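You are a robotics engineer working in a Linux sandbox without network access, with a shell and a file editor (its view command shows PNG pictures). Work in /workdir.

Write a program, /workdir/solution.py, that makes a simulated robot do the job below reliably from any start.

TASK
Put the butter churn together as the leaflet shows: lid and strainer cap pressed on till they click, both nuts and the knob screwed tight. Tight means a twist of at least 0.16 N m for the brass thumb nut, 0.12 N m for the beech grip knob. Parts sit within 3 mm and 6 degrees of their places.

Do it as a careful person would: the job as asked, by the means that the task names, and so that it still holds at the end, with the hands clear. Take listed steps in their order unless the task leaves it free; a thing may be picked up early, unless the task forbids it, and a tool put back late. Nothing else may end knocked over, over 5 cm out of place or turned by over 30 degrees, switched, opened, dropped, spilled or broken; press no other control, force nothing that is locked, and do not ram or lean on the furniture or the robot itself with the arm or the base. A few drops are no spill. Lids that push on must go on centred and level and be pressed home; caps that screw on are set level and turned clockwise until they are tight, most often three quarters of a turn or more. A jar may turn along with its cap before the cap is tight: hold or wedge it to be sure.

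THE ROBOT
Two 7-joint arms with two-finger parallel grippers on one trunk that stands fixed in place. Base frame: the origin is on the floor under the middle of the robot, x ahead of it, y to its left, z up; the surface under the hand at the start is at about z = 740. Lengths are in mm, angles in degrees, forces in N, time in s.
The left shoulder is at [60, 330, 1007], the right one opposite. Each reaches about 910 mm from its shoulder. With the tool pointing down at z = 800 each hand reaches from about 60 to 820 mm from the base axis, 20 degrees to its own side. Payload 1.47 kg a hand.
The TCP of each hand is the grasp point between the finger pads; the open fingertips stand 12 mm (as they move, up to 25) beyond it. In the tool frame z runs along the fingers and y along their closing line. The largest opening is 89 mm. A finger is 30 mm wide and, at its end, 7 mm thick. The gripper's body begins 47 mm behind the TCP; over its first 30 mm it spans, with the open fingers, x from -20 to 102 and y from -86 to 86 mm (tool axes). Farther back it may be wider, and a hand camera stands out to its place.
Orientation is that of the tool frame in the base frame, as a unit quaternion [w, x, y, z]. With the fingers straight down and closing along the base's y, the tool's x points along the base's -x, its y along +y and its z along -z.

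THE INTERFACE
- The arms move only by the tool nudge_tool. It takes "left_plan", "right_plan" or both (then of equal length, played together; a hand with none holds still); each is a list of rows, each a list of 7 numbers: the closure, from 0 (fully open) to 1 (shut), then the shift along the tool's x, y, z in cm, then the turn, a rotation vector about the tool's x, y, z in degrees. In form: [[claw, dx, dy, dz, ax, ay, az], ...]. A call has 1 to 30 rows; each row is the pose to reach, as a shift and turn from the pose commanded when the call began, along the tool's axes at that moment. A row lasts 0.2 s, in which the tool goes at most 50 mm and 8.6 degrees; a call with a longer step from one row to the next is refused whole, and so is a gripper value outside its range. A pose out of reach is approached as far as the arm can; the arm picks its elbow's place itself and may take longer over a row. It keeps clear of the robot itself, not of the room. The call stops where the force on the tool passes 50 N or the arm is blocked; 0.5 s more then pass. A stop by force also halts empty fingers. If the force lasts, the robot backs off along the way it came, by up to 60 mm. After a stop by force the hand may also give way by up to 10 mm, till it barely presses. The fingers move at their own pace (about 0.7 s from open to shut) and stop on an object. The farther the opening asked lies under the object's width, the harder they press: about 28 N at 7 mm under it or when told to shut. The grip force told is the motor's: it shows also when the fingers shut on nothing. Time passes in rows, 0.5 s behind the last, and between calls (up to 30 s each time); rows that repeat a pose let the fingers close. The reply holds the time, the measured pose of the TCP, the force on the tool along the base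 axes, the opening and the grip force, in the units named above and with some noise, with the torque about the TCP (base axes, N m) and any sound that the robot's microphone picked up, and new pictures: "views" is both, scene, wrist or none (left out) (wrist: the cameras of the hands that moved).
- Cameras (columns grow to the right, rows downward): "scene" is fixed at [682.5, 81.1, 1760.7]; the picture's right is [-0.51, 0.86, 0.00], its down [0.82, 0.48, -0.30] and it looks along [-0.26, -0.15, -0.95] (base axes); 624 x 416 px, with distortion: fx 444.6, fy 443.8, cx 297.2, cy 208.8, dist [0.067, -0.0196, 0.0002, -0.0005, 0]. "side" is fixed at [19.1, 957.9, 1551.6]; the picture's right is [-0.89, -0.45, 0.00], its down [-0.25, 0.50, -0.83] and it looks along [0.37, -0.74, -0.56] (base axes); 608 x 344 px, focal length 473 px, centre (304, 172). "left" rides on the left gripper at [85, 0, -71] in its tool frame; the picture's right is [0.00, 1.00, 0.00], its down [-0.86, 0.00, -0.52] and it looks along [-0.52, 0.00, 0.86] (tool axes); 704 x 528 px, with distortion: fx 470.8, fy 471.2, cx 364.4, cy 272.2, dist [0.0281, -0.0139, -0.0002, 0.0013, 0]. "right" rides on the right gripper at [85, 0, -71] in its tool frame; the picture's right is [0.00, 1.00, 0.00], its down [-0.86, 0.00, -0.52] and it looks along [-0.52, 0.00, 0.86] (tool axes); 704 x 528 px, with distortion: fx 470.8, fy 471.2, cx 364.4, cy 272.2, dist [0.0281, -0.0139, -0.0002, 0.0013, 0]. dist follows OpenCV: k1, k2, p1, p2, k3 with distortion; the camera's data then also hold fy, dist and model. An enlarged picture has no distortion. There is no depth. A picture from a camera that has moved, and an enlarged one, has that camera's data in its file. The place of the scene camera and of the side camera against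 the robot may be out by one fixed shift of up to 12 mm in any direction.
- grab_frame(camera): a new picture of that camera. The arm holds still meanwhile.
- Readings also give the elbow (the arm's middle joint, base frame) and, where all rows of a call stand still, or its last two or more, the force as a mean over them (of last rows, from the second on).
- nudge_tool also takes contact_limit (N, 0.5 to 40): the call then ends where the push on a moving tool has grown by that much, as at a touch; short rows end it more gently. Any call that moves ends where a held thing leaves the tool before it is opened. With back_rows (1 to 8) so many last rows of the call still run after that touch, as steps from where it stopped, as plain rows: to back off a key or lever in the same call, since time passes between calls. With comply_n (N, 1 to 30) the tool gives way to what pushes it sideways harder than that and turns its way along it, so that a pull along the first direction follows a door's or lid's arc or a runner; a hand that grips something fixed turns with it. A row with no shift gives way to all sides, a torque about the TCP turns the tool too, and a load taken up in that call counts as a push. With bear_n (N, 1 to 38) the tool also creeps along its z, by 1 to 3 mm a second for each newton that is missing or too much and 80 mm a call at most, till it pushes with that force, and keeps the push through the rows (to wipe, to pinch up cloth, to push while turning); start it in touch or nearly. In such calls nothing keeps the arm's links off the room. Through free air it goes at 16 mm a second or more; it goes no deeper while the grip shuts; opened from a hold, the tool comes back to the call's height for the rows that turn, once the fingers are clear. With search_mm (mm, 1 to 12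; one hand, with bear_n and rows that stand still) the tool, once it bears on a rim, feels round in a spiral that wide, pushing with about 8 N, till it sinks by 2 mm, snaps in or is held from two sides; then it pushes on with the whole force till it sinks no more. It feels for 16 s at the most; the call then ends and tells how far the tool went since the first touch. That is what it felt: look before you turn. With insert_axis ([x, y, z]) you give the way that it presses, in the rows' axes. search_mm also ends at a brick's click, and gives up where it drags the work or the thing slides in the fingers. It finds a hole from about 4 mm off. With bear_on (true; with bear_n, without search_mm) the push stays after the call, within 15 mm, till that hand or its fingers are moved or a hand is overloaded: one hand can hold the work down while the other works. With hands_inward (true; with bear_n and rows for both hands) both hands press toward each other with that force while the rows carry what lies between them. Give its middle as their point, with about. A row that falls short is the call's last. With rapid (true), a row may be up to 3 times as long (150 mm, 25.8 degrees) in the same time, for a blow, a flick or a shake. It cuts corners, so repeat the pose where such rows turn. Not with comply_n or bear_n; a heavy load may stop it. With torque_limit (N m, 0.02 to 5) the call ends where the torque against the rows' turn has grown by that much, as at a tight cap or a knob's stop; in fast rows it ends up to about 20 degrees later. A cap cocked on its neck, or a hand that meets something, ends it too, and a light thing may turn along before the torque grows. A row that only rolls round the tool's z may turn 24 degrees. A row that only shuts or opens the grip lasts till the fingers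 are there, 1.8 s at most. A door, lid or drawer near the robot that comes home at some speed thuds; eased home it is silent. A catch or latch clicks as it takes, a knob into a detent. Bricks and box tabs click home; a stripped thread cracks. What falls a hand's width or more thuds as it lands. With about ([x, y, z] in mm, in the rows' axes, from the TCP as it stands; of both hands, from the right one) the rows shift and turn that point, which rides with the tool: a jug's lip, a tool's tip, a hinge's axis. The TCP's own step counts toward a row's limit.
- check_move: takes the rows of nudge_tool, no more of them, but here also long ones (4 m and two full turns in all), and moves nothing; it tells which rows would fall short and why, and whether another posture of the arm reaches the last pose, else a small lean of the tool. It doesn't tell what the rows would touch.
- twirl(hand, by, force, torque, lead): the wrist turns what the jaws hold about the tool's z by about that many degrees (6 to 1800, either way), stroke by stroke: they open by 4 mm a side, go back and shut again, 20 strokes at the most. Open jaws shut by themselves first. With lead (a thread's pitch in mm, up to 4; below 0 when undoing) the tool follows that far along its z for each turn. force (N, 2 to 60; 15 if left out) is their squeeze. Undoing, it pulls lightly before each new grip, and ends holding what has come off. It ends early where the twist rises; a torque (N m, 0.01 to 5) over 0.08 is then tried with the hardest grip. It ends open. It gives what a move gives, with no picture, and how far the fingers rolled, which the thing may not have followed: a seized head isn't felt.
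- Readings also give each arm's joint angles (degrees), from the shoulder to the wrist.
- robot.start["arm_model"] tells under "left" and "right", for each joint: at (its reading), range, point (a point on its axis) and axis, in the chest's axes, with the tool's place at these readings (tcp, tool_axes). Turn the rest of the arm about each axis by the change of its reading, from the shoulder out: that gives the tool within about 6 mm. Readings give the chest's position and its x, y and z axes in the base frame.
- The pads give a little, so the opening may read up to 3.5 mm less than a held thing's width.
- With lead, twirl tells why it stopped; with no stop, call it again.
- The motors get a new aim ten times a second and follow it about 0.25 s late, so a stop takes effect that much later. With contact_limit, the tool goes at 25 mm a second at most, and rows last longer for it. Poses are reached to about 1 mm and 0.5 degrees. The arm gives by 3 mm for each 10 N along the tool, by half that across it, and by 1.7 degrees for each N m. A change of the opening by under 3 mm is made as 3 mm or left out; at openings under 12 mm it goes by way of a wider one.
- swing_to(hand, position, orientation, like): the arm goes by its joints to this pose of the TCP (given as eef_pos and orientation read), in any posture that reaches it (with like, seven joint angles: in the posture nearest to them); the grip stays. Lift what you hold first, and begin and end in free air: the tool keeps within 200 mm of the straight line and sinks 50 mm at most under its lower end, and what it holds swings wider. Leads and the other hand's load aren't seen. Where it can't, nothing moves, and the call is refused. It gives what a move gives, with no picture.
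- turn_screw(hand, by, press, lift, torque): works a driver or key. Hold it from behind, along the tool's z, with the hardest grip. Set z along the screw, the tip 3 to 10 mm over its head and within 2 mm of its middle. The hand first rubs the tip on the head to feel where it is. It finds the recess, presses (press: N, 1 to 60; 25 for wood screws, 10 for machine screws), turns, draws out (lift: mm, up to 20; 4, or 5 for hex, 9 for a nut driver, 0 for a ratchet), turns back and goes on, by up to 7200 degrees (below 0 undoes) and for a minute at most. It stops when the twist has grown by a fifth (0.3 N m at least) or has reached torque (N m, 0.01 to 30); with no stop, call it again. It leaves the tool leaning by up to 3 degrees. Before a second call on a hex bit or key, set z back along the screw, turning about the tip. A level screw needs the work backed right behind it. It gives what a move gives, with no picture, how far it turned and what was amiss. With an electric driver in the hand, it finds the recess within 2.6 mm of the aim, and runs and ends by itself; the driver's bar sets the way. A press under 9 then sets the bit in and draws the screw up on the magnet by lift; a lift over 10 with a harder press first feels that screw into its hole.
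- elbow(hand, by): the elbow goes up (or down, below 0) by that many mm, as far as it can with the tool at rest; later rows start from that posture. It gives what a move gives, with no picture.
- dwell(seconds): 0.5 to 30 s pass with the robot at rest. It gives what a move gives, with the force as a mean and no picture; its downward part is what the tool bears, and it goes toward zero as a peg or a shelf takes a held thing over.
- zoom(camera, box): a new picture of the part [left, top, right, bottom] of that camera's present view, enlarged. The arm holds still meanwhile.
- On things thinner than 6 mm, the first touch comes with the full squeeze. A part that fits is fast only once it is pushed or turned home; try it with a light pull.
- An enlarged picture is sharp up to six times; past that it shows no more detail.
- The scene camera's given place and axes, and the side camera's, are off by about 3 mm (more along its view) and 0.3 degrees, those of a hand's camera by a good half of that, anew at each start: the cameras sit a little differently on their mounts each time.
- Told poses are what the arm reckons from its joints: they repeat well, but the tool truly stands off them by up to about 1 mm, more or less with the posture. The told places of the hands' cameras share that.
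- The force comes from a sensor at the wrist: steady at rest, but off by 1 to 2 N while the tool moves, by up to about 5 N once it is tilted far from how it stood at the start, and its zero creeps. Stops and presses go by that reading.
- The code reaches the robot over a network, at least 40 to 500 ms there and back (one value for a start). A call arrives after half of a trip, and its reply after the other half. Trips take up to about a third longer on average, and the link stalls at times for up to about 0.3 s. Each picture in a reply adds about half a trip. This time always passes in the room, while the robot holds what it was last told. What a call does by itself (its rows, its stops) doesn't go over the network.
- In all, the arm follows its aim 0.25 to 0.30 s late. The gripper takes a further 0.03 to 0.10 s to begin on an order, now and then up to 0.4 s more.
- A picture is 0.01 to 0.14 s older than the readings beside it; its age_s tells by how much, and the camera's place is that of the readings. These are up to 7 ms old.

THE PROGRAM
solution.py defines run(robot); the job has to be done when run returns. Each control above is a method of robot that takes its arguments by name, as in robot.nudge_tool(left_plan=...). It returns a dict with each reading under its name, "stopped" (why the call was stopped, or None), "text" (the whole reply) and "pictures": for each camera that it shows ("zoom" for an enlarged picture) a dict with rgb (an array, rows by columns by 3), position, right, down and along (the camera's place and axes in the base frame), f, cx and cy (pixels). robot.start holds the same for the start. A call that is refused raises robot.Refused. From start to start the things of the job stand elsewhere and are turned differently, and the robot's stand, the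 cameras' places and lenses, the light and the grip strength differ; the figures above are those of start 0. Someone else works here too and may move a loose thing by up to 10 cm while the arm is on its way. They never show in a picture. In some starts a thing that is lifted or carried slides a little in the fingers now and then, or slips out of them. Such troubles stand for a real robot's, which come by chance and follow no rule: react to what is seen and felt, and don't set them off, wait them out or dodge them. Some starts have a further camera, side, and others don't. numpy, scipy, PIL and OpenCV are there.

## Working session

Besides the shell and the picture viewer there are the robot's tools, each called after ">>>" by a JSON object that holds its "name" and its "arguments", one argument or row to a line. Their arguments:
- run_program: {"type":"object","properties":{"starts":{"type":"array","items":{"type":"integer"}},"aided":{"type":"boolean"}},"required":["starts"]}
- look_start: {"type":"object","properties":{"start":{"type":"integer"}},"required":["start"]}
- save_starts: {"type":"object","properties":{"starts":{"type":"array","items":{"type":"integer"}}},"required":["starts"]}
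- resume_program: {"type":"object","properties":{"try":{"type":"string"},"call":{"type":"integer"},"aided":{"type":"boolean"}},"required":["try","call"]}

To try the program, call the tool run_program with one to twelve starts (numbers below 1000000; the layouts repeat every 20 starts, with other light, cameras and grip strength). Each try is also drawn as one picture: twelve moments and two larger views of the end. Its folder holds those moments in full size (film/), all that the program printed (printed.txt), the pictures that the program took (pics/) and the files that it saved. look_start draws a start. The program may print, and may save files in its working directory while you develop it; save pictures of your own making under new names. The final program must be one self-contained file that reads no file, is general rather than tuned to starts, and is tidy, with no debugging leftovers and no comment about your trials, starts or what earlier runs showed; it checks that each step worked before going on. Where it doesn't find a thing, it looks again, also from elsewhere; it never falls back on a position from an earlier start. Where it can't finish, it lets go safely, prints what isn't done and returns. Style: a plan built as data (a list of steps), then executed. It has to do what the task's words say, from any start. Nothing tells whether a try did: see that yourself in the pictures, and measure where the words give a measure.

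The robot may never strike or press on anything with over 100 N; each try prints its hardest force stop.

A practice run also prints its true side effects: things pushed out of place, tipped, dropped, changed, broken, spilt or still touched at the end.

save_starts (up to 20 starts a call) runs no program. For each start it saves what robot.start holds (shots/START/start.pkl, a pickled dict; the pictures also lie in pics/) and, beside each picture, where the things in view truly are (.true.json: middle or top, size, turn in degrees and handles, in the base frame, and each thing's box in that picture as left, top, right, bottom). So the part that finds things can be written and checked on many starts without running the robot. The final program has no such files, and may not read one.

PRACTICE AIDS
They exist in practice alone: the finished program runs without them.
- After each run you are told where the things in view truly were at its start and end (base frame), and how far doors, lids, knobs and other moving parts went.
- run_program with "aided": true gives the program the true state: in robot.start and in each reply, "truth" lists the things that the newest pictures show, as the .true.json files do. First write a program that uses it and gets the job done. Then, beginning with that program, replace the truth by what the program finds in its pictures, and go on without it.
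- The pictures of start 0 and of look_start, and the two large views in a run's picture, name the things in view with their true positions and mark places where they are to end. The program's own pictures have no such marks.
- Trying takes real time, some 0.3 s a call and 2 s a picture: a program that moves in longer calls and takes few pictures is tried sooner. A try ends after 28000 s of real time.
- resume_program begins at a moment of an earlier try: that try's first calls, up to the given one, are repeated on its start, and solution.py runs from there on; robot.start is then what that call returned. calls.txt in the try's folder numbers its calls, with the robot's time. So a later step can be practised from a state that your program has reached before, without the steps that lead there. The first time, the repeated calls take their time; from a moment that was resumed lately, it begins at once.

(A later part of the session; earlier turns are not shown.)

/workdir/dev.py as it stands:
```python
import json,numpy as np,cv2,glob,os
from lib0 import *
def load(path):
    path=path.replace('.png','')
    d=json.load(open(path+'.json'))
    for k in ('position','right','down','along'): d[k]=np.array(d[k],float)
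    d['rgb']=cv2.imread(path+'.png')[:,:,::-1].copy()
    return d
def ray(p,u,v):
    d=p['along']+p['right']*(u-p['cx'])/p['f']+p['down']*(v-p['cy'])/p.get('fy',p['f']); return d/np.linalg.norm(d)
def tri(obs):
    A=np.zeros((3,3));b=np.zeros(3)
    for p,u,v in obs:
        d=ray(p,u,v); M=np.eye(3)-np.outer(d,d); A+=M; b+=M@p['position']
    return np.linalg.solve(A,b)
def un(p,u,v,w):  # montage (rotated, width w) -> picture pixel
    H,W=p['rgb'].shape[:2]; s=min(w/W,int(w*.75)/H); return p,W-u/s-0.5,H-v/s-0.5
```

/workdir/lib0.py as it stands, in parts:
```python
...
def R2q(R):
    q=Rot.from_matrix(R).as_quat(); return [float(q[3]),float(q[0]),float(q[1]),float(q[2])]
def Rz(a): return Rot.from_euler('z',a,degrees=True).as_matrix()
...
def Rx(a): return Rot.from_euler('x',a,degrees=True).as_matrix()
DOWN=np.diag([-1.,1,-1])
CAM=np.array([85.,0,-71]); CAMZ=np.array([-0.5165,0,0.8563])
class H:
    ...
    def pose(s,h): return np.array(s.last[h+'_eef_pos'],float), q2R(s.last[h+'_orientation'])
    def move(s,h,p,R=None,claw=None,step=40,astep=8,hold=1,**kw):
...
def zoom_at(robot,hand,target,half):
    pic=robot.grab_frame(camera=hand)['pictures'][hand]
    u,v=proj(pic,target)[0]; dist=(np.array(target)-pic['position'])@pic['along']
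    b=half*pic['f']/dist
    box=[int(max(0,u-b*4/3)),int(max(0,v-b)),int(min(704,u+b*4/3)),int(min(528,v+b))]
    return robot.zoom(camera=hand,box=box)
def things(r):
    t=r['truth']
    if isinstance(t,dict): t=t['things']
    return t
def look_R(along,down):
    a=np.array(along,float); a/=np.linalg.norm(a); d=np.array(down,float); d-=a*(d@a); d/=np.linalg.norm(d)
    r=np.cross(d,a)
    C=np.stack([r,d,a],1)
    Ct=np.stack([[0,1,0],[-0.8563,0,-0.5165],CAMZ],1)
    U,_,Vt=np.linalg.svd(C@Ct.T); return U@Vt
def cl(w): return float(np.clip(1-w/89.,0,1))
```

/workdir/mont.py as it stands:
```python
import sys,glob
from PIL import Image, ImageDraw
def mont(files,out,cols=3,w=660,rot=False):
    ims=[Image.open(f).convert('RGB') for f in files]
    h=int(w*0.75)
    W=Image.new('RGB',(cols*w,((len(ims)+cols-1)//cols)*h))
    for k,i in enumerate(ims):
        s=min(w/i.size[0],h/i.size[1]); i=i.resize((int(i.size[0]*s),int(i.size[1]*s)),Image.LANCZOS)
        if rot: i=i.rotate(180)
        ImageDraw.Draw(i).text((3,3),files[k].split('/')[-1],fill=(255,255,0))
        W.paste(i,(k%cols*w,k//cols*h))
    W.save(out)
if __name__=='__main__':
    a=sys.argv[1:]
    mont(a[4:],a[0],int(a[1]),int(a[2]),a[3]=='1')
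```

```bash
cd /workdir
cat lib0.py > solution.py; cat >> solution.py <<'E'
def e(w): return float(np.interp(w,[8,16,26,36,50,70,88.8],[25,25.1,24.9,24.2,22.7,18.5,12.2]))
def run(robot):
    h=H(robot)
    T={t['name']:np.array(t['centre']) for t in things(robot.start)}
    def show(hand,xy,tipz,yaw,w,pre,half,dz,views):
        R=Rz(yaw)@DOWN; z=tipz+e(w)
        h.move(hand,[xy[0],xy[1],1000],R,claw=cl(pre)); h.move(hand,[xy[0],xy[1],z],R,hold=2,step=25); h.move(hand,[xy[0],xy[1],z],R,hold=2)
        f0=robot.dwell(seconds=1)
        r=h.move(hand,[xy[0],xy[1],z],R,claw=1,hold=5); print('grip',r[hand+'_gripper_width'],r[hand+'_gripper_force'],r[hand+'_eef_pos'],r[hand+'_ft_force'])
        h.move(hand,[xy[0],xy[1],z+30],R,step=10)
        f1=robot.dwell(seconds=1); print('weight',np.array(f1[hand+'_ft_force'])-f0[hand+'_ft_force'],np.array(f1[hand+'_wrist_torque'])-f0[hand+'_wrist_torque'],f1[hand+'_gripper_width'])
        robot.grab_frame(camera=hand)
        h.move(hand,[xy[0],xy[1],1080],R,step=25)
        o='right' if hand=='left' else 'left'; sg=1 if hand=='left' else -1
        for vy,tilt in views:
            RR=Rx(-sg*tilt)@Rz(vy)@DOWN
            tg=np.array([420,sg*100,1050.])
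            h.move(hand,tg-RR@[0,0,dz],RR,step=25,hold=3)
            zoom_at(robot,o,tg,half)
        h.move(hand,[xy[0],xy[1],1080],R,step=25); h.move(hand,[xy[0],xy[1],z+1],R,step=20); h.move(hand,[xy[0],xy[1],z+1],R,claw=cl(pre),hold=4); h.move(hand,[xy[0],xy[1],1050],R)
    def viewer(o):
        sg=1 if o=='right' else -1
        R=look_R([0,sg,0],[0,0,1]); p=np.array([420,sg*100,1050.])-R@(CAM+CAMZ*330)
        h.last=robot.swing_to(hand=o,position=p.tolist(),orientation=R2q(R)); h.move(o,p,R,hold=3)
    h.move('left',[400,300,1100]); viewer('right')
    show('left',[593.3,163.2],792,0,26,45,85,50,[(90,0),(0,0),(180,0),(90,35)])
    show('left',[439,204],888,14,7,30,95,85,[(0,0)])
    show('left',[469,339],744,0,23,45,25,22,[(90,0),(90,45)])
    show('left',[574,337],772,0,30,45,40,30,[(90,0),(90,45)])
    h.last=robot.swing_to(hand='right',position=[400,-300,1100],orientation=R2q(DOWN)); viewer('left')
    show('right',[617,-173.3],793,-106,18,40,80,35,[(-90,0),(0,0),(-90,45)])
    show('right',[522,-236],748,0,23,45,25,22,[(-90,0),(-90,45)])
    show('right',[382,-248],742,-62,26,45,40,22,[(0,0),(0,45)])
    show('right',[453,-189],748,3,23,45,25,22,[(-90,45)])
E
```

```text
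(no output)
```

>>> {"name": "run_program", "arguments": {
  "starts": [0],
  "aided": true
}}

```text
start 0: the program ran to its end; ended at 266 s after 161 calls; force stops 0; side effects: none; picture: runs/008_start0/film.png
truly, at the start (base frame, mm): glass churn jar middle [532.0, 14.0, 811.0], turned -103.0 degrees; beech dasher middle [439.0, 204.0, 828.0], turned -76.0 degrees; brass washer middle [582.0, -298.0, 755.0], turned -59.0 degrees; brass pinion middle [453.0, -189.0, 748.0], turned -87.0 degrees; crank wheel middle [615.0, -184.0, 795.0], turned -106.0 degrees; red bearing bar middle [382.0, -248.0, 749.0], turned 28.0 degrees; red churn lid middle [594.0, 211.0, 786.0], turned -90.0 degrees; brass thumb nut middle [522.0, -236.0, 748.0], turned -106.0 degrees; brass thumb nut middle [462.0, -284.0, 748.0], turned -97.0 degrees; white strainer cap middle [469.0, 339.0, 748.0], turned -98.0 degrees; beech grip knob middle [574.0, 337.0, 768.0], turned -126.0 degrees; washer rest middle [582.0, -298.0, 747.0], turned -59.0 degrees; dasher block middle [439.0, 204.0, 753.0], turned -96.0 degrees
truly, at the end (base frame, mm): glass churn jar middle [532.0, 14.0, 811.0], turned -103.0 degrees; beech dasher middle [437.0, 203.0, 828.0], turned -76.0 degrees; brass washer middle [582.0, -298.0, 755.0], turned -59.0 degrees; brass pinion middle [452.0, -189.0, 748.0], turned -87.0 degrees; crank wheel middle [615.0, -184.0, 795.0], turned -106.0 degrees; red bearing bar middle [382.0, -248.0, 749.0], turned 28.0 degrees; red churn lid middle [596.0, 211.0, 786.0], turned -90.0 degrees; brass thumb nut middle [523.0, -237.0, 748.0], turned -105.0 degrees; brass thumb nut middle [462.0, -284.0, 748.0], turned -97.0 degrees; white strainer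 cap middle [469.0, 340.0, 748.0], turned -99.0 degrees; beech grip knob middle [571.0, 338.0, 768.0], turned -127.0 degrees; dasher block middle [437.0, 204.0, 753.0], turned -96.0 degrees; washer rest middle [582.0, -298.0, 747.0], turned -59.0 degrees; leaflet middle [798.0, -20.0, 873.0], turned -91.0 degrees
grip 26.0 28.0 [592.9, 163.1, 816.8] [-0.6, -1.1, 0.0]
weight [ 0.4  0.  -2.9] [-0.09  0.06  0.  ] 26.0
grip 6.9 27.6 [440.4, 203.8, 915.1] [0.1, 0.1, 3.8]
weight [ 0.   0.  -1.5] [ 0.01 -0.01  0.  ] 6.9
grip 22.8 27.8 [468.7, 338.3, 769.3] [-0.1, 0.0, -0.1]
weight [-0.4  0.1 -0.2] [-0.02 -0.06  0.  ] 22.8
grip 29.9 27.7 [574.1, 337.0, 796.9] [0.2, 0.0, 0.0]
weight [ 0.  -0.2 -0.6] [0.04 0.   0.01] 29.9
grip 0.0 23.0 [489.8, -248.4, 1058.8] [-0.1, 0.2, 0.4]
weight [-0.1  0.3 -0.1] [-0.05 -0.01  0.  ] 0.0
grip 22.3 27.7 [522.4, -236.1, 772.8] [-0.2, 0.6, 0.3]
weight [-0.2  0.3 -0.2] [-0.04 -0.03  0.01] 22.3
grip 0.0 22.4 [386.2, -249.4, 993.6] [-0.1, 0.6, 0.1]
weight [-0.2  0.4  0. ] [-0.06 -0.02  0.01] 0.0
grip 23.2 27.8 [453.4, -188.7, 773.3] [-0.3, 0.4, 0.6]
weight [ 0.   0.3 -0.6] [-0.05  0.01  0.  ] 23.2
```

```bash
cd /workdir; F=($(ls runs/008_start0/pics/*zoom.png)); echo ${#F[@]}; python3 mont.py /tmp/m1.png 3 660 1 ${F[@]:0:5} ${F[12]}; python3 mont.py /tmp/m2.png 3 480 1 ${F[@]:5:4} ${F[13]} ${F[16]}
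```

```text
17
```

View /tmp/m1.png

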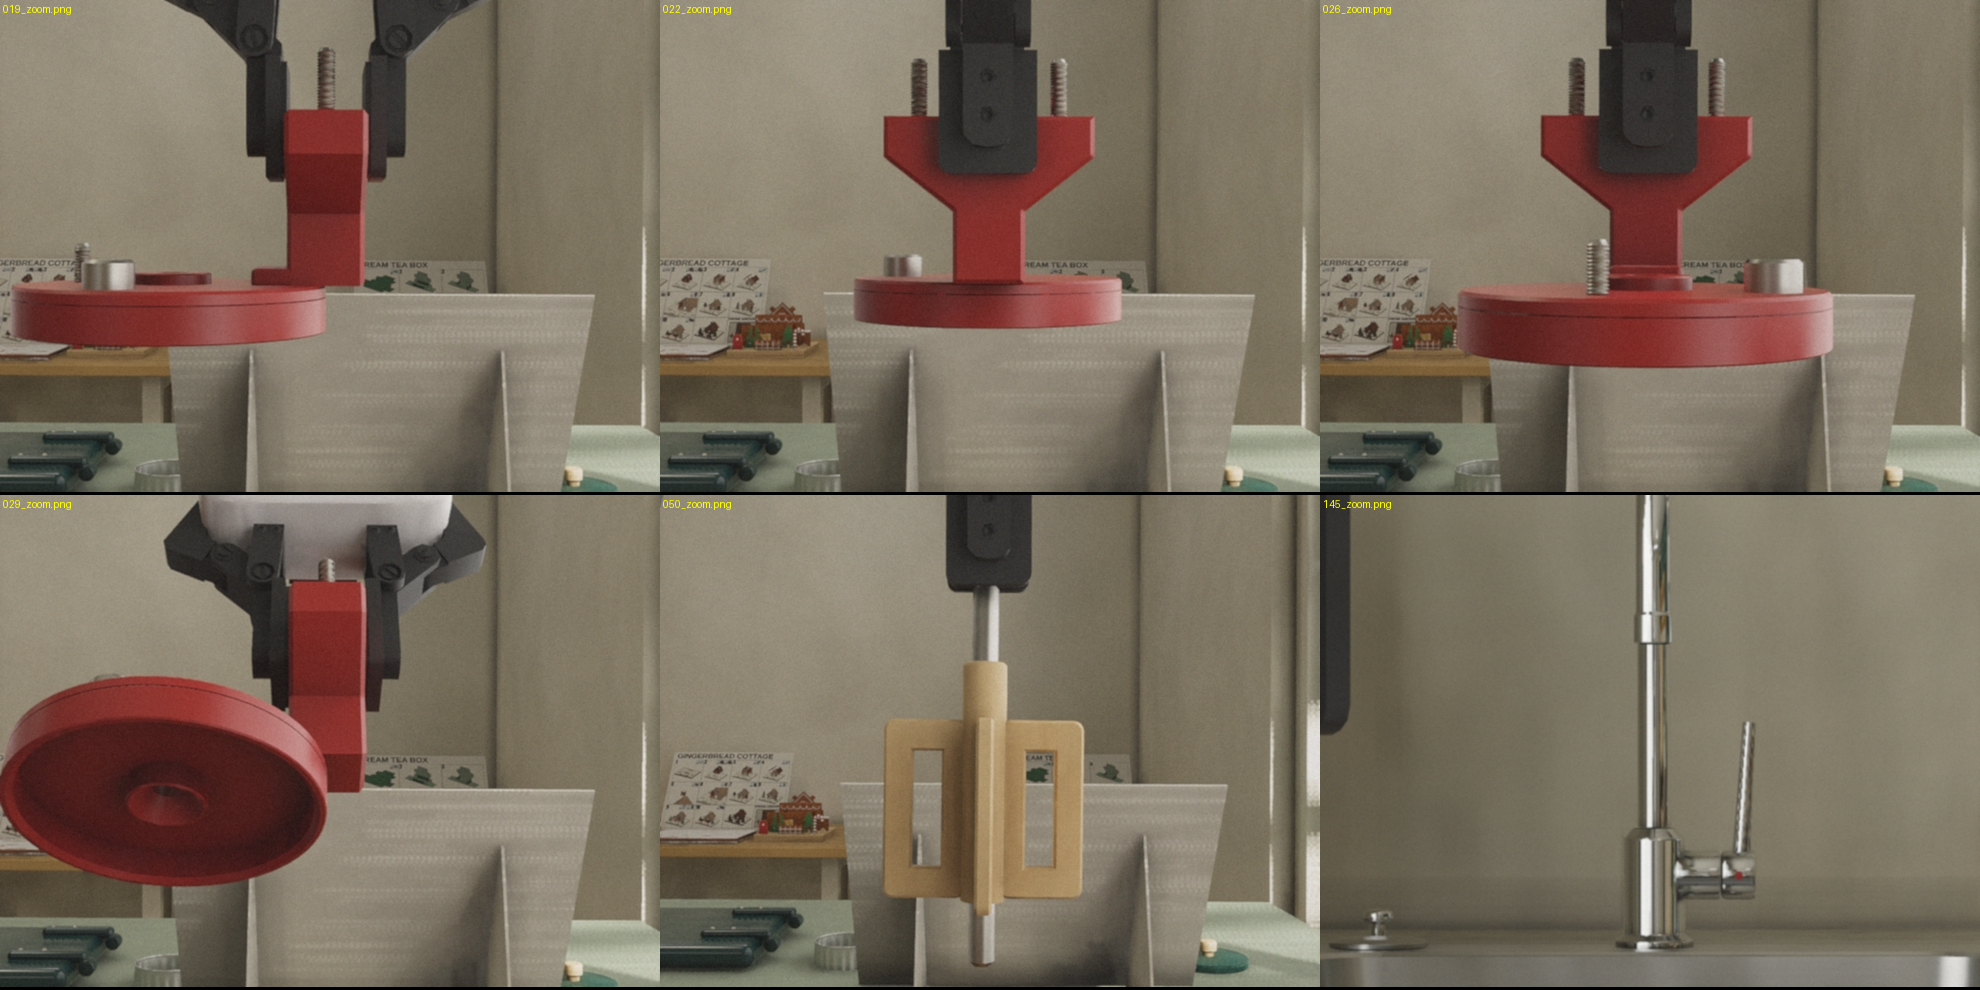

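View /tmp/m2.png

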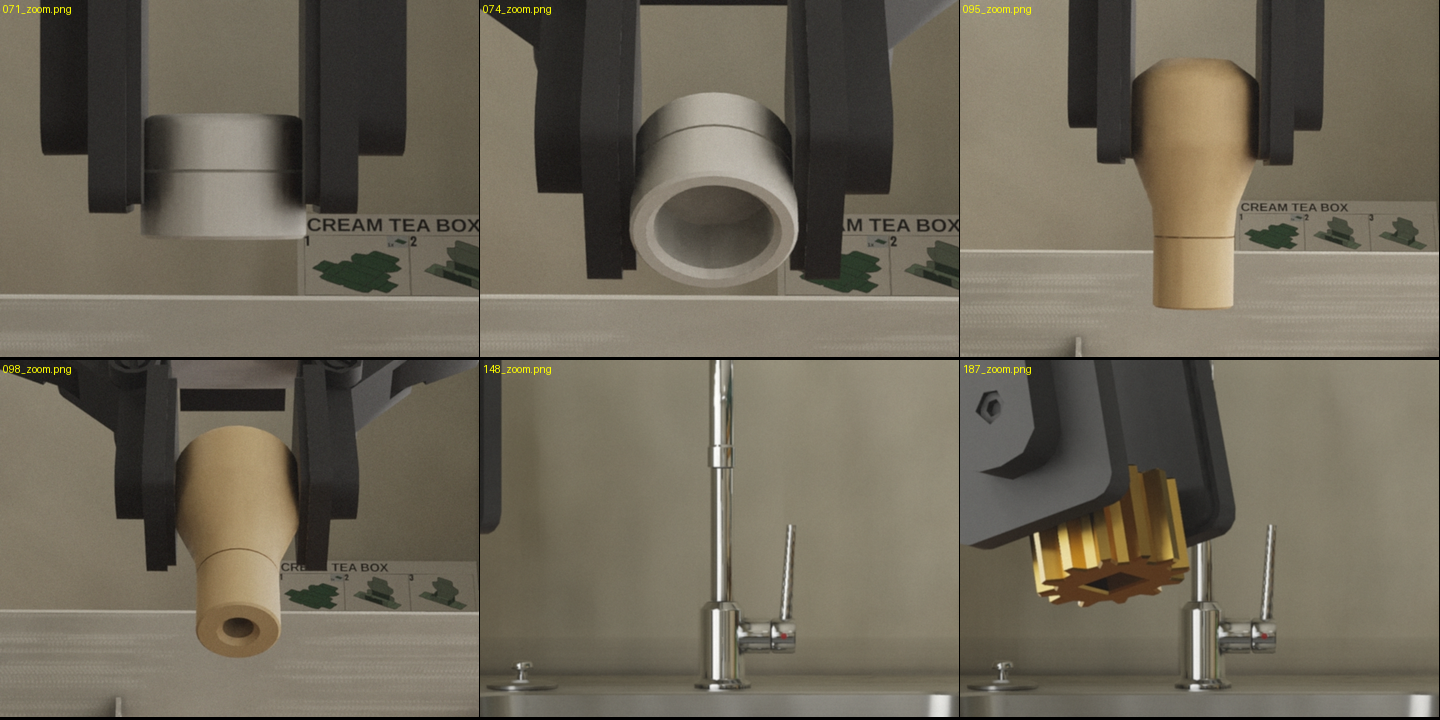

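```bash
cd /workdir
python3 - <<'E'
s=open('solution.py').read()
i=s.index("    h.move('left',[400,300,1100])")
s=s[:i]+'''    viewer('left')
    a=np.radians(-106)
    show('right',[617+24*np.cos(a),-173.3+24*np.sin(a)],794,-106,14,34,80,25,[(-90,0),(-180,0),(-90,45),(-90,-90)])
    show('right',[522,-236],748,0,23,45,25,22,[(-90,0),(-90,45)])
    show('right',[382,-248],742,-62,26,45,40,22,[(0,0),(0,45)])
    show('right',[582,-298],751,-59+90,22,40,20,22,[(-90,0)])
'''
s=s.replace("h.move(hand,tg-RR@[0,0,dz],RR,step=25,hold=3)","r=h.move(hand,tg-RR@[0,0,dz],RR,step=25,hold=3); print(vy,tilt,r[hand+'_eef_pos'],r[hand+'_joint angles'],r[hand+'_wrist_torque'],r[hand+'_ft_force'])")
open('solution.py','w').write(s)
E
```

```text
(no output)
```

>>> {"name": "run_program", "arguments": {
  "starts": [0],
  "aided": true
}}

```text
start 0: the program ran to its end; ended at 159 s after 81 calls; force stops 0; side effects: none; picture: runs/009_start0/film.png
truly, at the start (base frame, mm): glass churn jar middle [532.0, 14.0, 811.0], turned -103.0 degrees; beech dasher middle [439.0, 204.0, 828.0], turned -76.0 degrees; brass washer middle [582.0, -298.0, 755.0], turned -59.0 degrees; brass pinion middle [453.0, -189.0, 748.0], turned -87.0 degrees; crank wheel middle [615.0, -184.0, 795.0], turned -106.0 degrees; red bearing bar middle [382.0, -248.0, 749.0], turned 28.0 degrees; red churn lid middle [594.0, 211.0, 786.0], turned -90.0 degrees; brass thumb nut middle [522.0, -236.0, 748.0], turned -106.0 degrees; brass thumb nut middle [462.0, -284.0, 748.0], turned -97.0 degrees; white strainer cap middle [469.0, 339.0, 748.0], turned -98.0 degrees; beech grip knob middle [574.0, 337.0, 768.0], turned -126.0 degrees; washer rest middle [582.0, -298.0, 747.0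], turned -59.0 degrees; dasher block middle [439.0, 204.0, 753.0], turned -96.0 degrees
truly, at the end (base frame, mm): glass churn jar middle [532.0, 14.0, 811.0], turned -103.0 degrees; beech dasher middle [439.0, 204.0, 828.0], turned -76.0 degrees; brass washer middle [581.0, -298.0, 755.0], turned -59.0 degrees; brass pinion middle [453.0, -189.0, 748.0], turned -87.0 degrees; crank wheel middle [614.0, -183.0, 795.0], turned -106.0 degrees; red bearing bar middle [382.0, -248.0, 749.0], turned 27.0 degrees; red churn lid middle [594.0, 211.0, 786.0], turned -90.0 degrees; brass thumb nut middle [520.0, -236.0, 748.0], turned -106.0 degrees; brass thumb nut middle [462.0, -284.0, 748.0], turned -97.0 degrees; white strainer cap middle [469.0, 339.0, 748.0], turned -98.0 degrees; beech grip knob middle [574.0, 337.0, 768.0], turned -126.0 degrees; washer rest middle [582.0, -298.0, 747.0], turned -59.0 degrees; dasher block middle [439.0, 204.0, 753.0], turned -96.0 degrees; leaflet middle [798.0, -20.0, 873.0], turned -91.0 degrees
grip 15.6 28.4 [610.9, -195.6, 818.4] [0.0, 0.4, 0.4]
weight [ 0.2 -0.4 -2.5] [ 0.02  0.04 -0.01] 15.6
-90 0 [419.7, -100.5, 1074.4] [96.0, -19.1, -53.6, 109.7, -15.7, 82.2, -43.9] [-0.07, -0.02, 0.0] [-0.1, 0.3, -1.6]
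-180 0 [420.5, -99.5, 1074.8] [81.5, -13.8, -43.0, 109.3, -9.5, 81.3, 40.6] [-0.03, 0.0, 0.01] [-0.3, 0.2, -1.8]
-90 45 [419.7, -118.1, 1067.8] [95.7, -67.8, -61.7, 135.1, -26.9, 55.3, -40.7] [-0.12, -0.04, -0.05] [-0.2, 0.3, -1.9]
-90 -90 [420.6, -85.2, 1054.2] [97.6, 39.7, -64.9, 83.0, -12.8, 109.3, -62.7] [-0.01, 0.02, 0.05] [0.0, 0.1, -1.6]
grip 22.3 28.0 [522.2, -235.3, 773.4] [0.0, 0.1, 0.5]
weight [-0.2 -0.2 -0.8] [ 0.02 -0.02  0.01] 22.3
-90 0 [420.0, -99.7, 1072.7] [31.5, -9.9, 0.9, 110.3, 0.3, 79.8, -58.0] [-0.04, -0.03, 0.0] [-0.2, 0.2, 0.1]
-90 45 [419.2, -115.8, 1065.4] [36.1, -24.5, -21.8, 134.3, 39.7, 61.0, -92.2] [-0.02, -0.07, -0.07] [-0.4, 0.4, -0.4]
grip 26.0 28.0 [382.7, -247.2, 766.7] [-0.7, 0.2, 0.7]
weight [ 0.  -0.1 -0.4] [ 0.    0.   -0.02] 26.0
0 0 [420.5, -100.6, 1071.2] [38.4, -10.1, -5.4, 110.6, -0.9, 79.5, -146.3] [-0.06, -0.08, 0.01] [-0.5, 0.4, -0.6]
0 45 [420.1, -115.7, 1066.2] [55.4, -29.1, -37.5, 134.6, 29.9, 56.4, -175.2] [-0.05, -0.07, -0.09] [-0.4, 0.4, -0.8]
grip 23.2 27.8 [582.6, -297.5, 775.9] [-0.5, 0.5, 0.6]
weight [-0.2  0.2  0. ] [-0.03 -0.03 -0.01] 23.2
-90 0 [420.0, -101.1, 1070.4] [129.6, -50.7, -63.0, 107.0, -44.2, 98.9, -20.1] [-0.03, -0.05, 0.01] [-0.2, 0.2, 0.4]
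```

```bash
cd /workdir; F=($(ls runs/009_start0/pics/*zoom.png)); echo ${#F[@]}; python3 mont.py /tmp/m1.png 3 600 1 ${F[@]}
```

```text
9
```

View /tmp/m1.png

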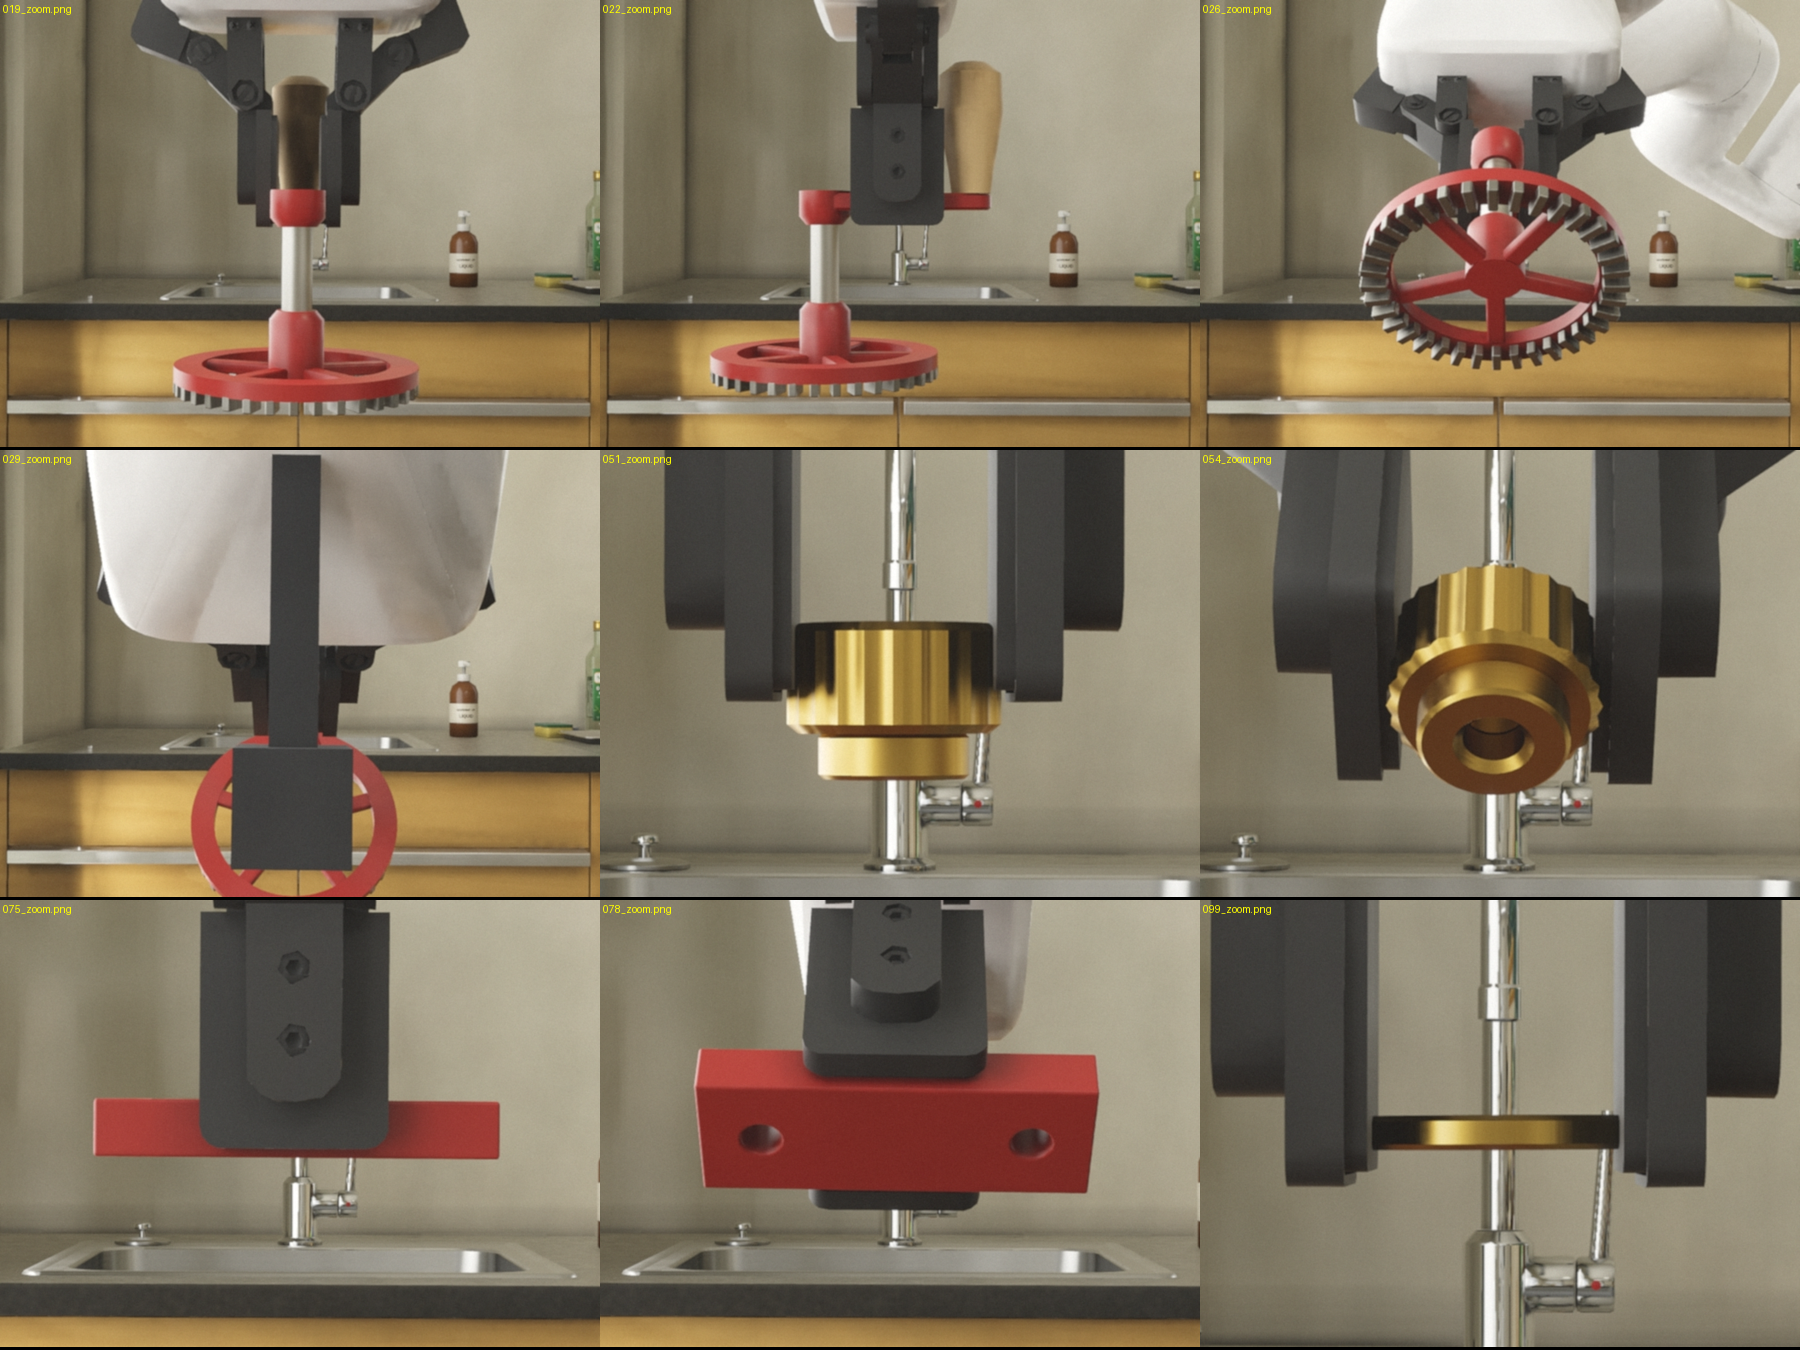

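```bash
cd /workdir; python3 -c "
from dev import *
np.set_printoptions(precision=1,suppress=True)
def pl(p,pts,y,w,ox,oy,ref):
    out={}
    for k,(u,v) in pts.items():
        _,a,b=un(p,u-ox,v-oy,w); d=ray(p,a,b); P=p['position']+d*(y-p['position'][1])/d[1]; out[k]=P[[0,2]]
    r=out[ref].copy()
    print({k:(np.round(v-r,1)).tolist() for k,v in out.items()},r)
p=load('runs/009_start0/pics/022_zoom')
pl(p,dict(axis=(825,191),rimtop=(710,352),rimbot=(710,368),teeth=(712,381),rimR=(938,352),hub=(800,357),hubR=(851,357),hubtop=(801,311),hubch=(810,303),axleR=(839,260),bossbot=(811,224),bossch=(800,216),bosstop=(799,191),armtop=(990,194),armbot=(990,209),hb0=(951,194),hb1=(986,194),hw0=(940,73),hw1=(1002,73),hm=(1002,115),htop=(971,63),ftip=(897,224),fL=(851,200),fR=(944,200)),-99.5,600,600,0,'axis')
p=load('runs/008_start0/pics/019_zoom')
pl(p,dict(stud=(327,110),studtop=(327,47),sL=(318,80),sR=(335,80),brL=(288,250),brR=(362,250),lidL=(13,288),lidR=(326,288),lidbot=(326,336),boss=(211,274),bossb=(211,284),foot=(252,269),footb=(252,283),tip=(275,180)),100,660,0,0,'stud')
p=load('runs/008_start0/pics/022_zoom')
pl(p,dict(mid=(989,116),L=(884,116),R=(1095,116),Lb=(884,155),neck=(953,210),neckR=(1026,210),neckb=(953,282)),100-13,660,660,0,'mid')
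pl(p,dict(mid=(989,116),s1=(919,58),s2=(1059,58),s1b=(919,116)),100,660,660,0,'mid')
p=load('runs/008_start0/pics/050_zoom')
pl(p,dict(bot=(983,966),pinL=(972,930),pinR=(995,930),woodb=(961,902),padb=(884,896),padt=(885,720),padR=(1083,720),woodt=(963,662),woodR=(1007,662),shL=(974,620),shR=(999,620),tip=(986,590),winT=(912,749),winB=(943,866)),100,660,660,495,'bot')
p=load('runs/008_start0/pics/095_zoom')
pl(p,dict(bot=(1193,308),b=(1153,306),b2=(1153,215),c=(1145,190),d=(1133,150),e=(1132,95),f=(1140,75),g=(1160,61),top=(1193,58)),100,480,960,0,'bot')
p=load('runs/009_start0/pics/051_zoom')
pl(p,dict(bot=(893,779),a=(818,777),b=(818,737),c=(787,726),d=(795,733),top=(795,623)),-99.7,600,600,450,'bot')
"

```

```text
{'axis': [0.0, 0.0], 'rimtop': [40.7, -57.6], 'rimbot': [40.7, -63.3], 'teeth': [39.9, -67.9], 'rimR': [-40.6, -57.2], 'hub': [8.6, -59.2], 'hubR': [-9.6, -59.1], 'hubtop': [8.3, -42.8], 'hubch': [5.1, -40.0], 'axleR': [-5.1, -24.6], 'bossbot': [4.9, -11.8], 'bossch': [8.9, -9.0], 'bosstop': [9.3, -0.0], 'armtop': [-58.8, -0.8], 'armbot': [-58.9, -6.1], 'hb0': [-44.9, -0.8], 'hb1': [-57.4, -0.8], 'hw0': [-40.8, 42.3], 'hw1': [-62.9, 42.4], 'hm': [-63.0, 27.4], 'htop': [-51.8, 45.9], 'ftip': [-25.7, -11.6], 'fL': [-9.3, -3.2], 'fR': [-42.5, -3.0]} [ 446.2 1061.1]
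{'stud': [0.0, 0.0], 'studtop': [-0.0, 21.7], 'sL': [-3.1, 10.3], 'sR': [2.7, 10.4], 'brL': [-13.4, -48.3], 'brR': [12.2, -48.3], 'lidL': [-108.3, -61.6], 'lidR': [-0.2, -61.4], 'lidbot': [-0.2, -78.0], 'boss': [-39.9, -56.7], 'bossb': [-39.9, -60.1], 'foot': [-25.8, -54.9], 'footb': [-25.8, -59.7], 'tip': [-17.9, -24.2]} [ 419.3 1096.5]
{'mid': [0.0, 0.0], 'L': [-34.8, -0.1], 'R': [35.1, 0.1], 'Lb': [-34.8, -13.0], 'neck': [-11.9, -31.2], 'neckR': [12.3, -31.1], 'neckb': [-11.8, -55.0]} [ 420.  1092.6]
{'mid': [0.0, 0.0], 's1': [-24.2, 20.0], 's2': [24.1, 20.0], 's1b': [-24.2, -0.0]} [ 420.  1094.3]
{'bot': [0.0, 0.0], 'pinL': [-4.3, 13.8], 'pinR': [4.6, 13.8], 'woodb': [-8.5, 24.6], 'padb': [-38.1, 26.8], 'padt': [-37.9, 94.5], 'padR': [38.3, 94.6], 'woodt': [-7.9, 116.9], 'woodR': [9.0, 116.9], 'shL': [-3.7, 133.0], 'shR': [5.9, 133.0], 'tip': [0.9, 144.6], 'winT': [-27.5, 83.4], 'winB': [-15.4, 38.4]} [417.9 963. ]
{'bot': [0.0, 0.0], 'b': [-9.0, 0.4], 'b2': [-9.0, 20.9], 'c': [-10.8, 26.5], 'd': [-13.6, 35.5], 'e': [-13.8, 47.9], 'f': [-12.0, 52.4], 'g': [-7.5, 55.5], 'top': [-0.1, 56.2]} [ 419.  1020.5]
{'bot': [0.0, 0.0], 'a': [8.3, 0.2], 'b': [8.3, 4.6], 'c': [11.8, 5.8], 'd': [10.9, 5.0], 'top': [10.9, 17.2]} [ 420.2 1038. ]
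```

```bash
cd /workdir
cat lib0.py > proto0.py; cat >> proto0.py <<'E'
def e(w): return float(np.interp(w,[8,16,26,36,50,70,88.8],[25,25.1,24.9,24.2,22.7,18.5,12.2]))
np.set_printoptions(precision=1,suppress=True)
class P(H):
    def short(s,h,tag=''):
        r=s.last; extra=[l for l in r['text'].split('\n') if not any(l.startswith(k) for k in ('clock','left_','right_','chest','left joints','right joints','truth'))]
        print(tag,'|',r[h+'_eef_pos'],r[h+'_ft_force'],r[h+'_wrist_torque'],r[h+'_gripper_width'],[x[:330] for x in extra])
    def truth(s,*names):
        r=s.r.grab_frame(camera='scene'); T={}
        for t in things(r):
            T.setdefault(t['name'],t)
            if any(n in t['name'] for n in names): print('   T',t['name'],t['centre'],t['yaw'],t['tilt'],t['foot_top_z'])
        return T
    def exact(s,h,p,R,**kw):
        s.move(h,p,R,hold=2,**kw)
        for i in range(4):
            p0,R0=s.pose(h); d=R0.T@(np.array(p)-p0); rv=Rot.from_matrix(R0.T@R).as_rotvec(degrees=True)
            if np.linalg.norm(d[:2])<0.35 and abs(d[2])<0.6: break
            row=[s.claw[h]]+list(d/10)+list(rv); up=list(row); up[3]-=0.2
            s.last=s.r.nudge_tool(**{h+'_plan':[[float(x) for x in q] for q in (up,row,row)]})
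    def rel(s,h,d,n=None,**kw):
        _,R=s.pose(h); d=R.T@np.array(d,float); n=n or max(2,min(30,int(np.linalg.norm(d)/2)))
        s.last=s.r.nudge_tool(**{h+'_plan':[[s.claw[h]]+[float(x) for x in d*k/n/10]+[0,0,0] for k in range(1,n+1)]},**kw); return s.last
    def still(s,h,n=4,claw=None,**kw):
        if claw is not None: s.claw[h]=claw
        s.last=s.r.nudge_tool(**{h+'_plan':[[s.claw[h],0,0,0,0,0,0]]*n},**kw); return s.last
    def pick(s,h,xy,tipz,yaw,w,pre,up=1060):
        R=Rz(yaw)@DOWN; z=tipz+e(w)
        s.move(h,[xy[0],xy[1],max(z+40,1030)],R,claw=cl(pre)); s.exact(h,[xy[0],xy[1],z],R,step=25)
        s.still(h,5,claw=1); s.short(h,'grip')
        s.move(h,[xy[0],xy[1],z+30],R,step=10); s.move(h,[xy[0],xy[1],up],R,step=25)
def lidframe(t,zb):
    a=np.radians(t['yaw']); c=np.array(t['centre'][:2])-5.5*np.array([np.cos(a),np.sin(a)])
    return lambda x,y,z: np.array([c[0]+x*np.cos(a)-y*np.sin(a),c[1]+x*np.sin(a)+y*np.cos(a),zb+z])
E
cat proto0.py > solution.py; cat >> solution.py <<'E'
def run(robot):
    h=P(robot); L='left'
    T=h.truth()
    J=np.array(T['glass churn jar']['centre'][:2]); D=T['beech dasher']
    h.move('right',[400,-300,1100],DOWN)
    h.pick(L,D['centre'][:2],891,D['yaw']%90,7,30,up=1075)
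    h.move(L,[*J,1075],DOWN,step=25); h.exact(L,[*J,950],DOWN,step=20)
    h.rel(L,[0,0,-45],contact_limit=3); h.short(L,'dasher down')
    h.truth('dasher','jar')
    h.still(L,4,claw=cl(25)); h.move(L,[*J,1000],DOWN,step=20)
    T=h.truth('dasher','jar')
    zoom_at(robot,L,[*J,900],40)
    F=lidframe(T['red churn lid'],740); yaw=T['red churn lid']['yaw']+90
    h.move(L,[*J,1050],DOWN)
    h.pick(L,F(54,0,0)[:2],792,yaw,26,45,up=1030)
    D=np.array(T['beech dasher']['centre'][:2]); tip=J+(D-J)*2
    h.move(L,[tip[0],tip[1]-54,1030],DOWN,step=20); h.exact(L,[tip[0],tip[1]-54,817+170],DOWN,step=20)
    h.rel(L,[0,0,-22],contact_limit=3); h.short(L,'lid thread')
    h.exact(L,[J[0],J[1]-54,h.pose(L)[0][2]],DOWN); h.short(L,'centred')
    h.rel(L,[0,0,-25],contact_limit=4); h.short(L,'lid down')
    h.truth('dasher','jar','lid')
    h.still(L,4,claw=cl(45)); h.rel(L,[0,0,70],n=5)
    h.truth('dasher','jar','lid')
    R=Rz(-90+360)@DOWN
    p=h.pose(L)[0]
    h.move(L,p,Rz(90)@DOWN); h.move(L,p,Rz(180)@DOWN); h.move(L,p,R); h.short(L,'turned')
    h.move(L,[*J,1020],R,claw=cl(16)); h.exact(L,[*J,935],R,step=15)
    h.rel(L,[0,0,-25],contact_limit=3); h.short(L,'touch')
    for i in range(8):
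        h.rel(L,[0,0,-2],n=3); h.short(L,'press')
    h.rel(L,[0,0,100],n=10)
    h.truth('dasher','jar','lid')
    zoom_at(robot,L,[*J,900],70)
E
```

```text
(no output)
```

>>> {"name": "run_program", "arguments": {
  "starts": [0],
  "aided": true
}}

```text
start 0: the program ran to its end; ended at 103 s after 63 calls; force stops 0; side effects: none; picture: runs/010_start0/film.png
truly, at the start (base frame, mm): glass churn jar middle [532.0, 14.0, 811.0], turned -103.0 degrees; beech dasher middle [439.0, 204.0, 828.0], turned -76.0 degrees; brass washer middle [582.0, -298.0, 755.0], turned -59.0 degrees; brass pinion middle [453.0, -189.0, 748.0], turned -87.0 degrees; crank wheel middle [615.0, -184.0, 795.0], turned -106.0 degrees; red bearing bar middle [382.0, -248.0, 749.0], turned 28.0 degrees; red churn lid middle [594.0, 211.0, 786.0], turned -90.0 degrees; brass thumb nut middle [522.0, -236.0, 748.0], turned -106.0 degrees; brass thumb nut middle [462.0, -284.0, 748.0], turned -97.0 degrees; white strainer cap middle [469.0, 339.0, 748.0], turned -98.0 degrees; beech grip knob middle [574.0, 337.0, 768.0], turned -126.0 degrees; washer rest middle [582.0, -298.0, 747.0], turned -59.0 degrees; dasher block middle [439.0, 204.0, 753.0], turned -96.0 degrees
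truly, at the end (base frame, mm): glass churn jar middle [533.0, 14.0, 811.0], turned -103.0 degrees; beech dasher middle [533.0, 14.0, 830.0], turned -90.0 degrees; brass washer middle [582.0, -298.0, 755.0], turned -59.0 degrees; brass pinion middle [453.0, -189.0, 748.0], turned -87.0 degrees; crank wheel middle [615.0, -184.0, 795.0], turned -106.0 degrees; red bearing bar middle [382.0, -248.0, 749.0], turned 28.0 degrees; red churn lid middle [533.0, 9.0, 917.0], turned -90.0 degrees; brass thumb nut middle [522.0, -236.0, 748.0], turned -106.0 degrees; brass thumb nut middle [462.0, -284.0, 748.0], turned -97.0 degrees; white strainer cap middle [469.0, 339.0, 748.0], turned -98.0 degrees; beech grip knob middle [574.0, 337.0, 768.0], turned -126.0 degrees; leaflet middle [798.0, -20.0, 873.0], turned -91.0 degrees; dasher block middle [439.0, 204.0, 753.0], turned -96.0 degrees; washer rest middle [582.0, -298.0, 747.0], turned -59.0 degrees
2.0, 14.0, 811.0] -103.0 0 [740.0, 882.0]
   T beech dasher [533.0, 14.0, 830.0] -90.0 0 [748.0, 912.0]
   T dasher block [439.0, 204.0, 753.0] -96.0 0 [740.0, 766.0]
   T glass churn jar [532.0, 14.0, 811.0] -103.0 0 [740.0, 882.0]
   T beech dasher [533.0, 14.0, 830.0] -90.0 0 [748.0, 912.0]
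   T dasher block [439.0, 204.0, 753.0] -96.0 0 [740.0, 766.0]
grip | [594.2, 162.5, 816.6] [-0.4, -0.5, 0.2] [0.15, -0.08, 0.0] 26.0 []
lid thread | [534.6, -40.0, 965.2] [-0.1, -0.1, -3.2] [-0.07, 0.0, 0.01] 26.0 []
centred | [532.0, -40.2, 964.9] [-0.1, 0.0, -2.9] [-0.08, 0.0, 0.0] 26.0 []
lid down | [532.0, -39.2, 948.3] [0.0, 0.9, -2.6] [-0.01, 0.03, 0.0] 26.0 ["stopped in row 10 (left hand): the force on the tool changed by as much as was asked; the commanded pose now lies on the row's line, as far along as the tool got"]
   T glass churn jar [532.0, 14.0, 811.0] -103.0 0 [740.0, 882.0]
   T beech dasher [532.0, 14.0, 830.0] -90.0 0 [748.0, 912.0]
   T red churn lid [532.0, 9.0, 918.0] -90.0 0 [871.0, 965.0]
   T dasher block [439.0, 204.0, 753.0] -96.0 0 [740.0, 766.0]
   T glass churn jar [532.0, 14.0, 811.0] -103.0 0 [740.0, 882.0]
   T beech dasher [532.0, 14.0, 830.0] -90.0 0 [748.0, 912.0]
   T red churn lid [532.0, 9.0, 918.0] -90.0 0 [871.0, 964.0]
   T dasher block [439.0, 204.0, 753.0] -96.0 0 [740.0, 766.0]
turned | [531.1, -40.4, 1017.6] [0.0, 0.0, -0.1] [0.0, 0.0, 0.0] 44.9 []
touch | [531.4, 14.4, 916.5] [-0.2, 0.0, 0.8] [0.01, -0.04, -0.01] 15.6 ["stopped in row 11 (left hand): the force on the tool changed by as much as was asked; the commanded pose now lies on the row's line, as far along as the tool got"]
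press | [531.7, 14.4, 916.4] [-1.2, 0.7, 3.8] [0.02, -0.09, 0.0] 15.6 []
press | [531.9, 14.4, 916.3] [-1.4, 1.7, 6.8] [0.07, 0.0, -0.01] 15.6 []
press | [531.8, 14.2, 916.4] [-2.5, 2.5, 10.0] [0.06, 0.05, -0.01] 16.1 []
press | [532.1, 14.2, 916.3] [-3.5, 2.9, 13.3] [0.14, 0.15, 0.0] 16.1 []
press | [532.3, 14.2, 916.3] [-4.8, 3.3, 16.8] [0.21, 0.24, 0.0] 16.3 []
press | [532.7, 14.1, 916.2] [-6.5, 4.3, 20.1] [0.18, 0.3, 0.0] 16.8 []
press | [532.7, 14.2, 916.1] [-5.9, 3.3, 21.9] [0.17, 0.31, -0.01] 16.8 []
press | [534.0, 13.7, 914.6] [-2.8, 3.0, 21.4] [0.17, 0.15, 0.01] 16.3 ['heard: snap']
   T glass churn jar [533.0, 14.0, 811.0] -103.0 0 [740.0, 882.0]
   T beech dasher [533.0, 14.0, 830.0] -90.0 0 [748.0, 912.0]
   T red churn lid [533.0, 9.0, 917.0] -90.0 0 [870.0, 963.0]
   T dasher block [439.0, 204.0, 753.0] -96.0 0 [740.0, 766.0]
```

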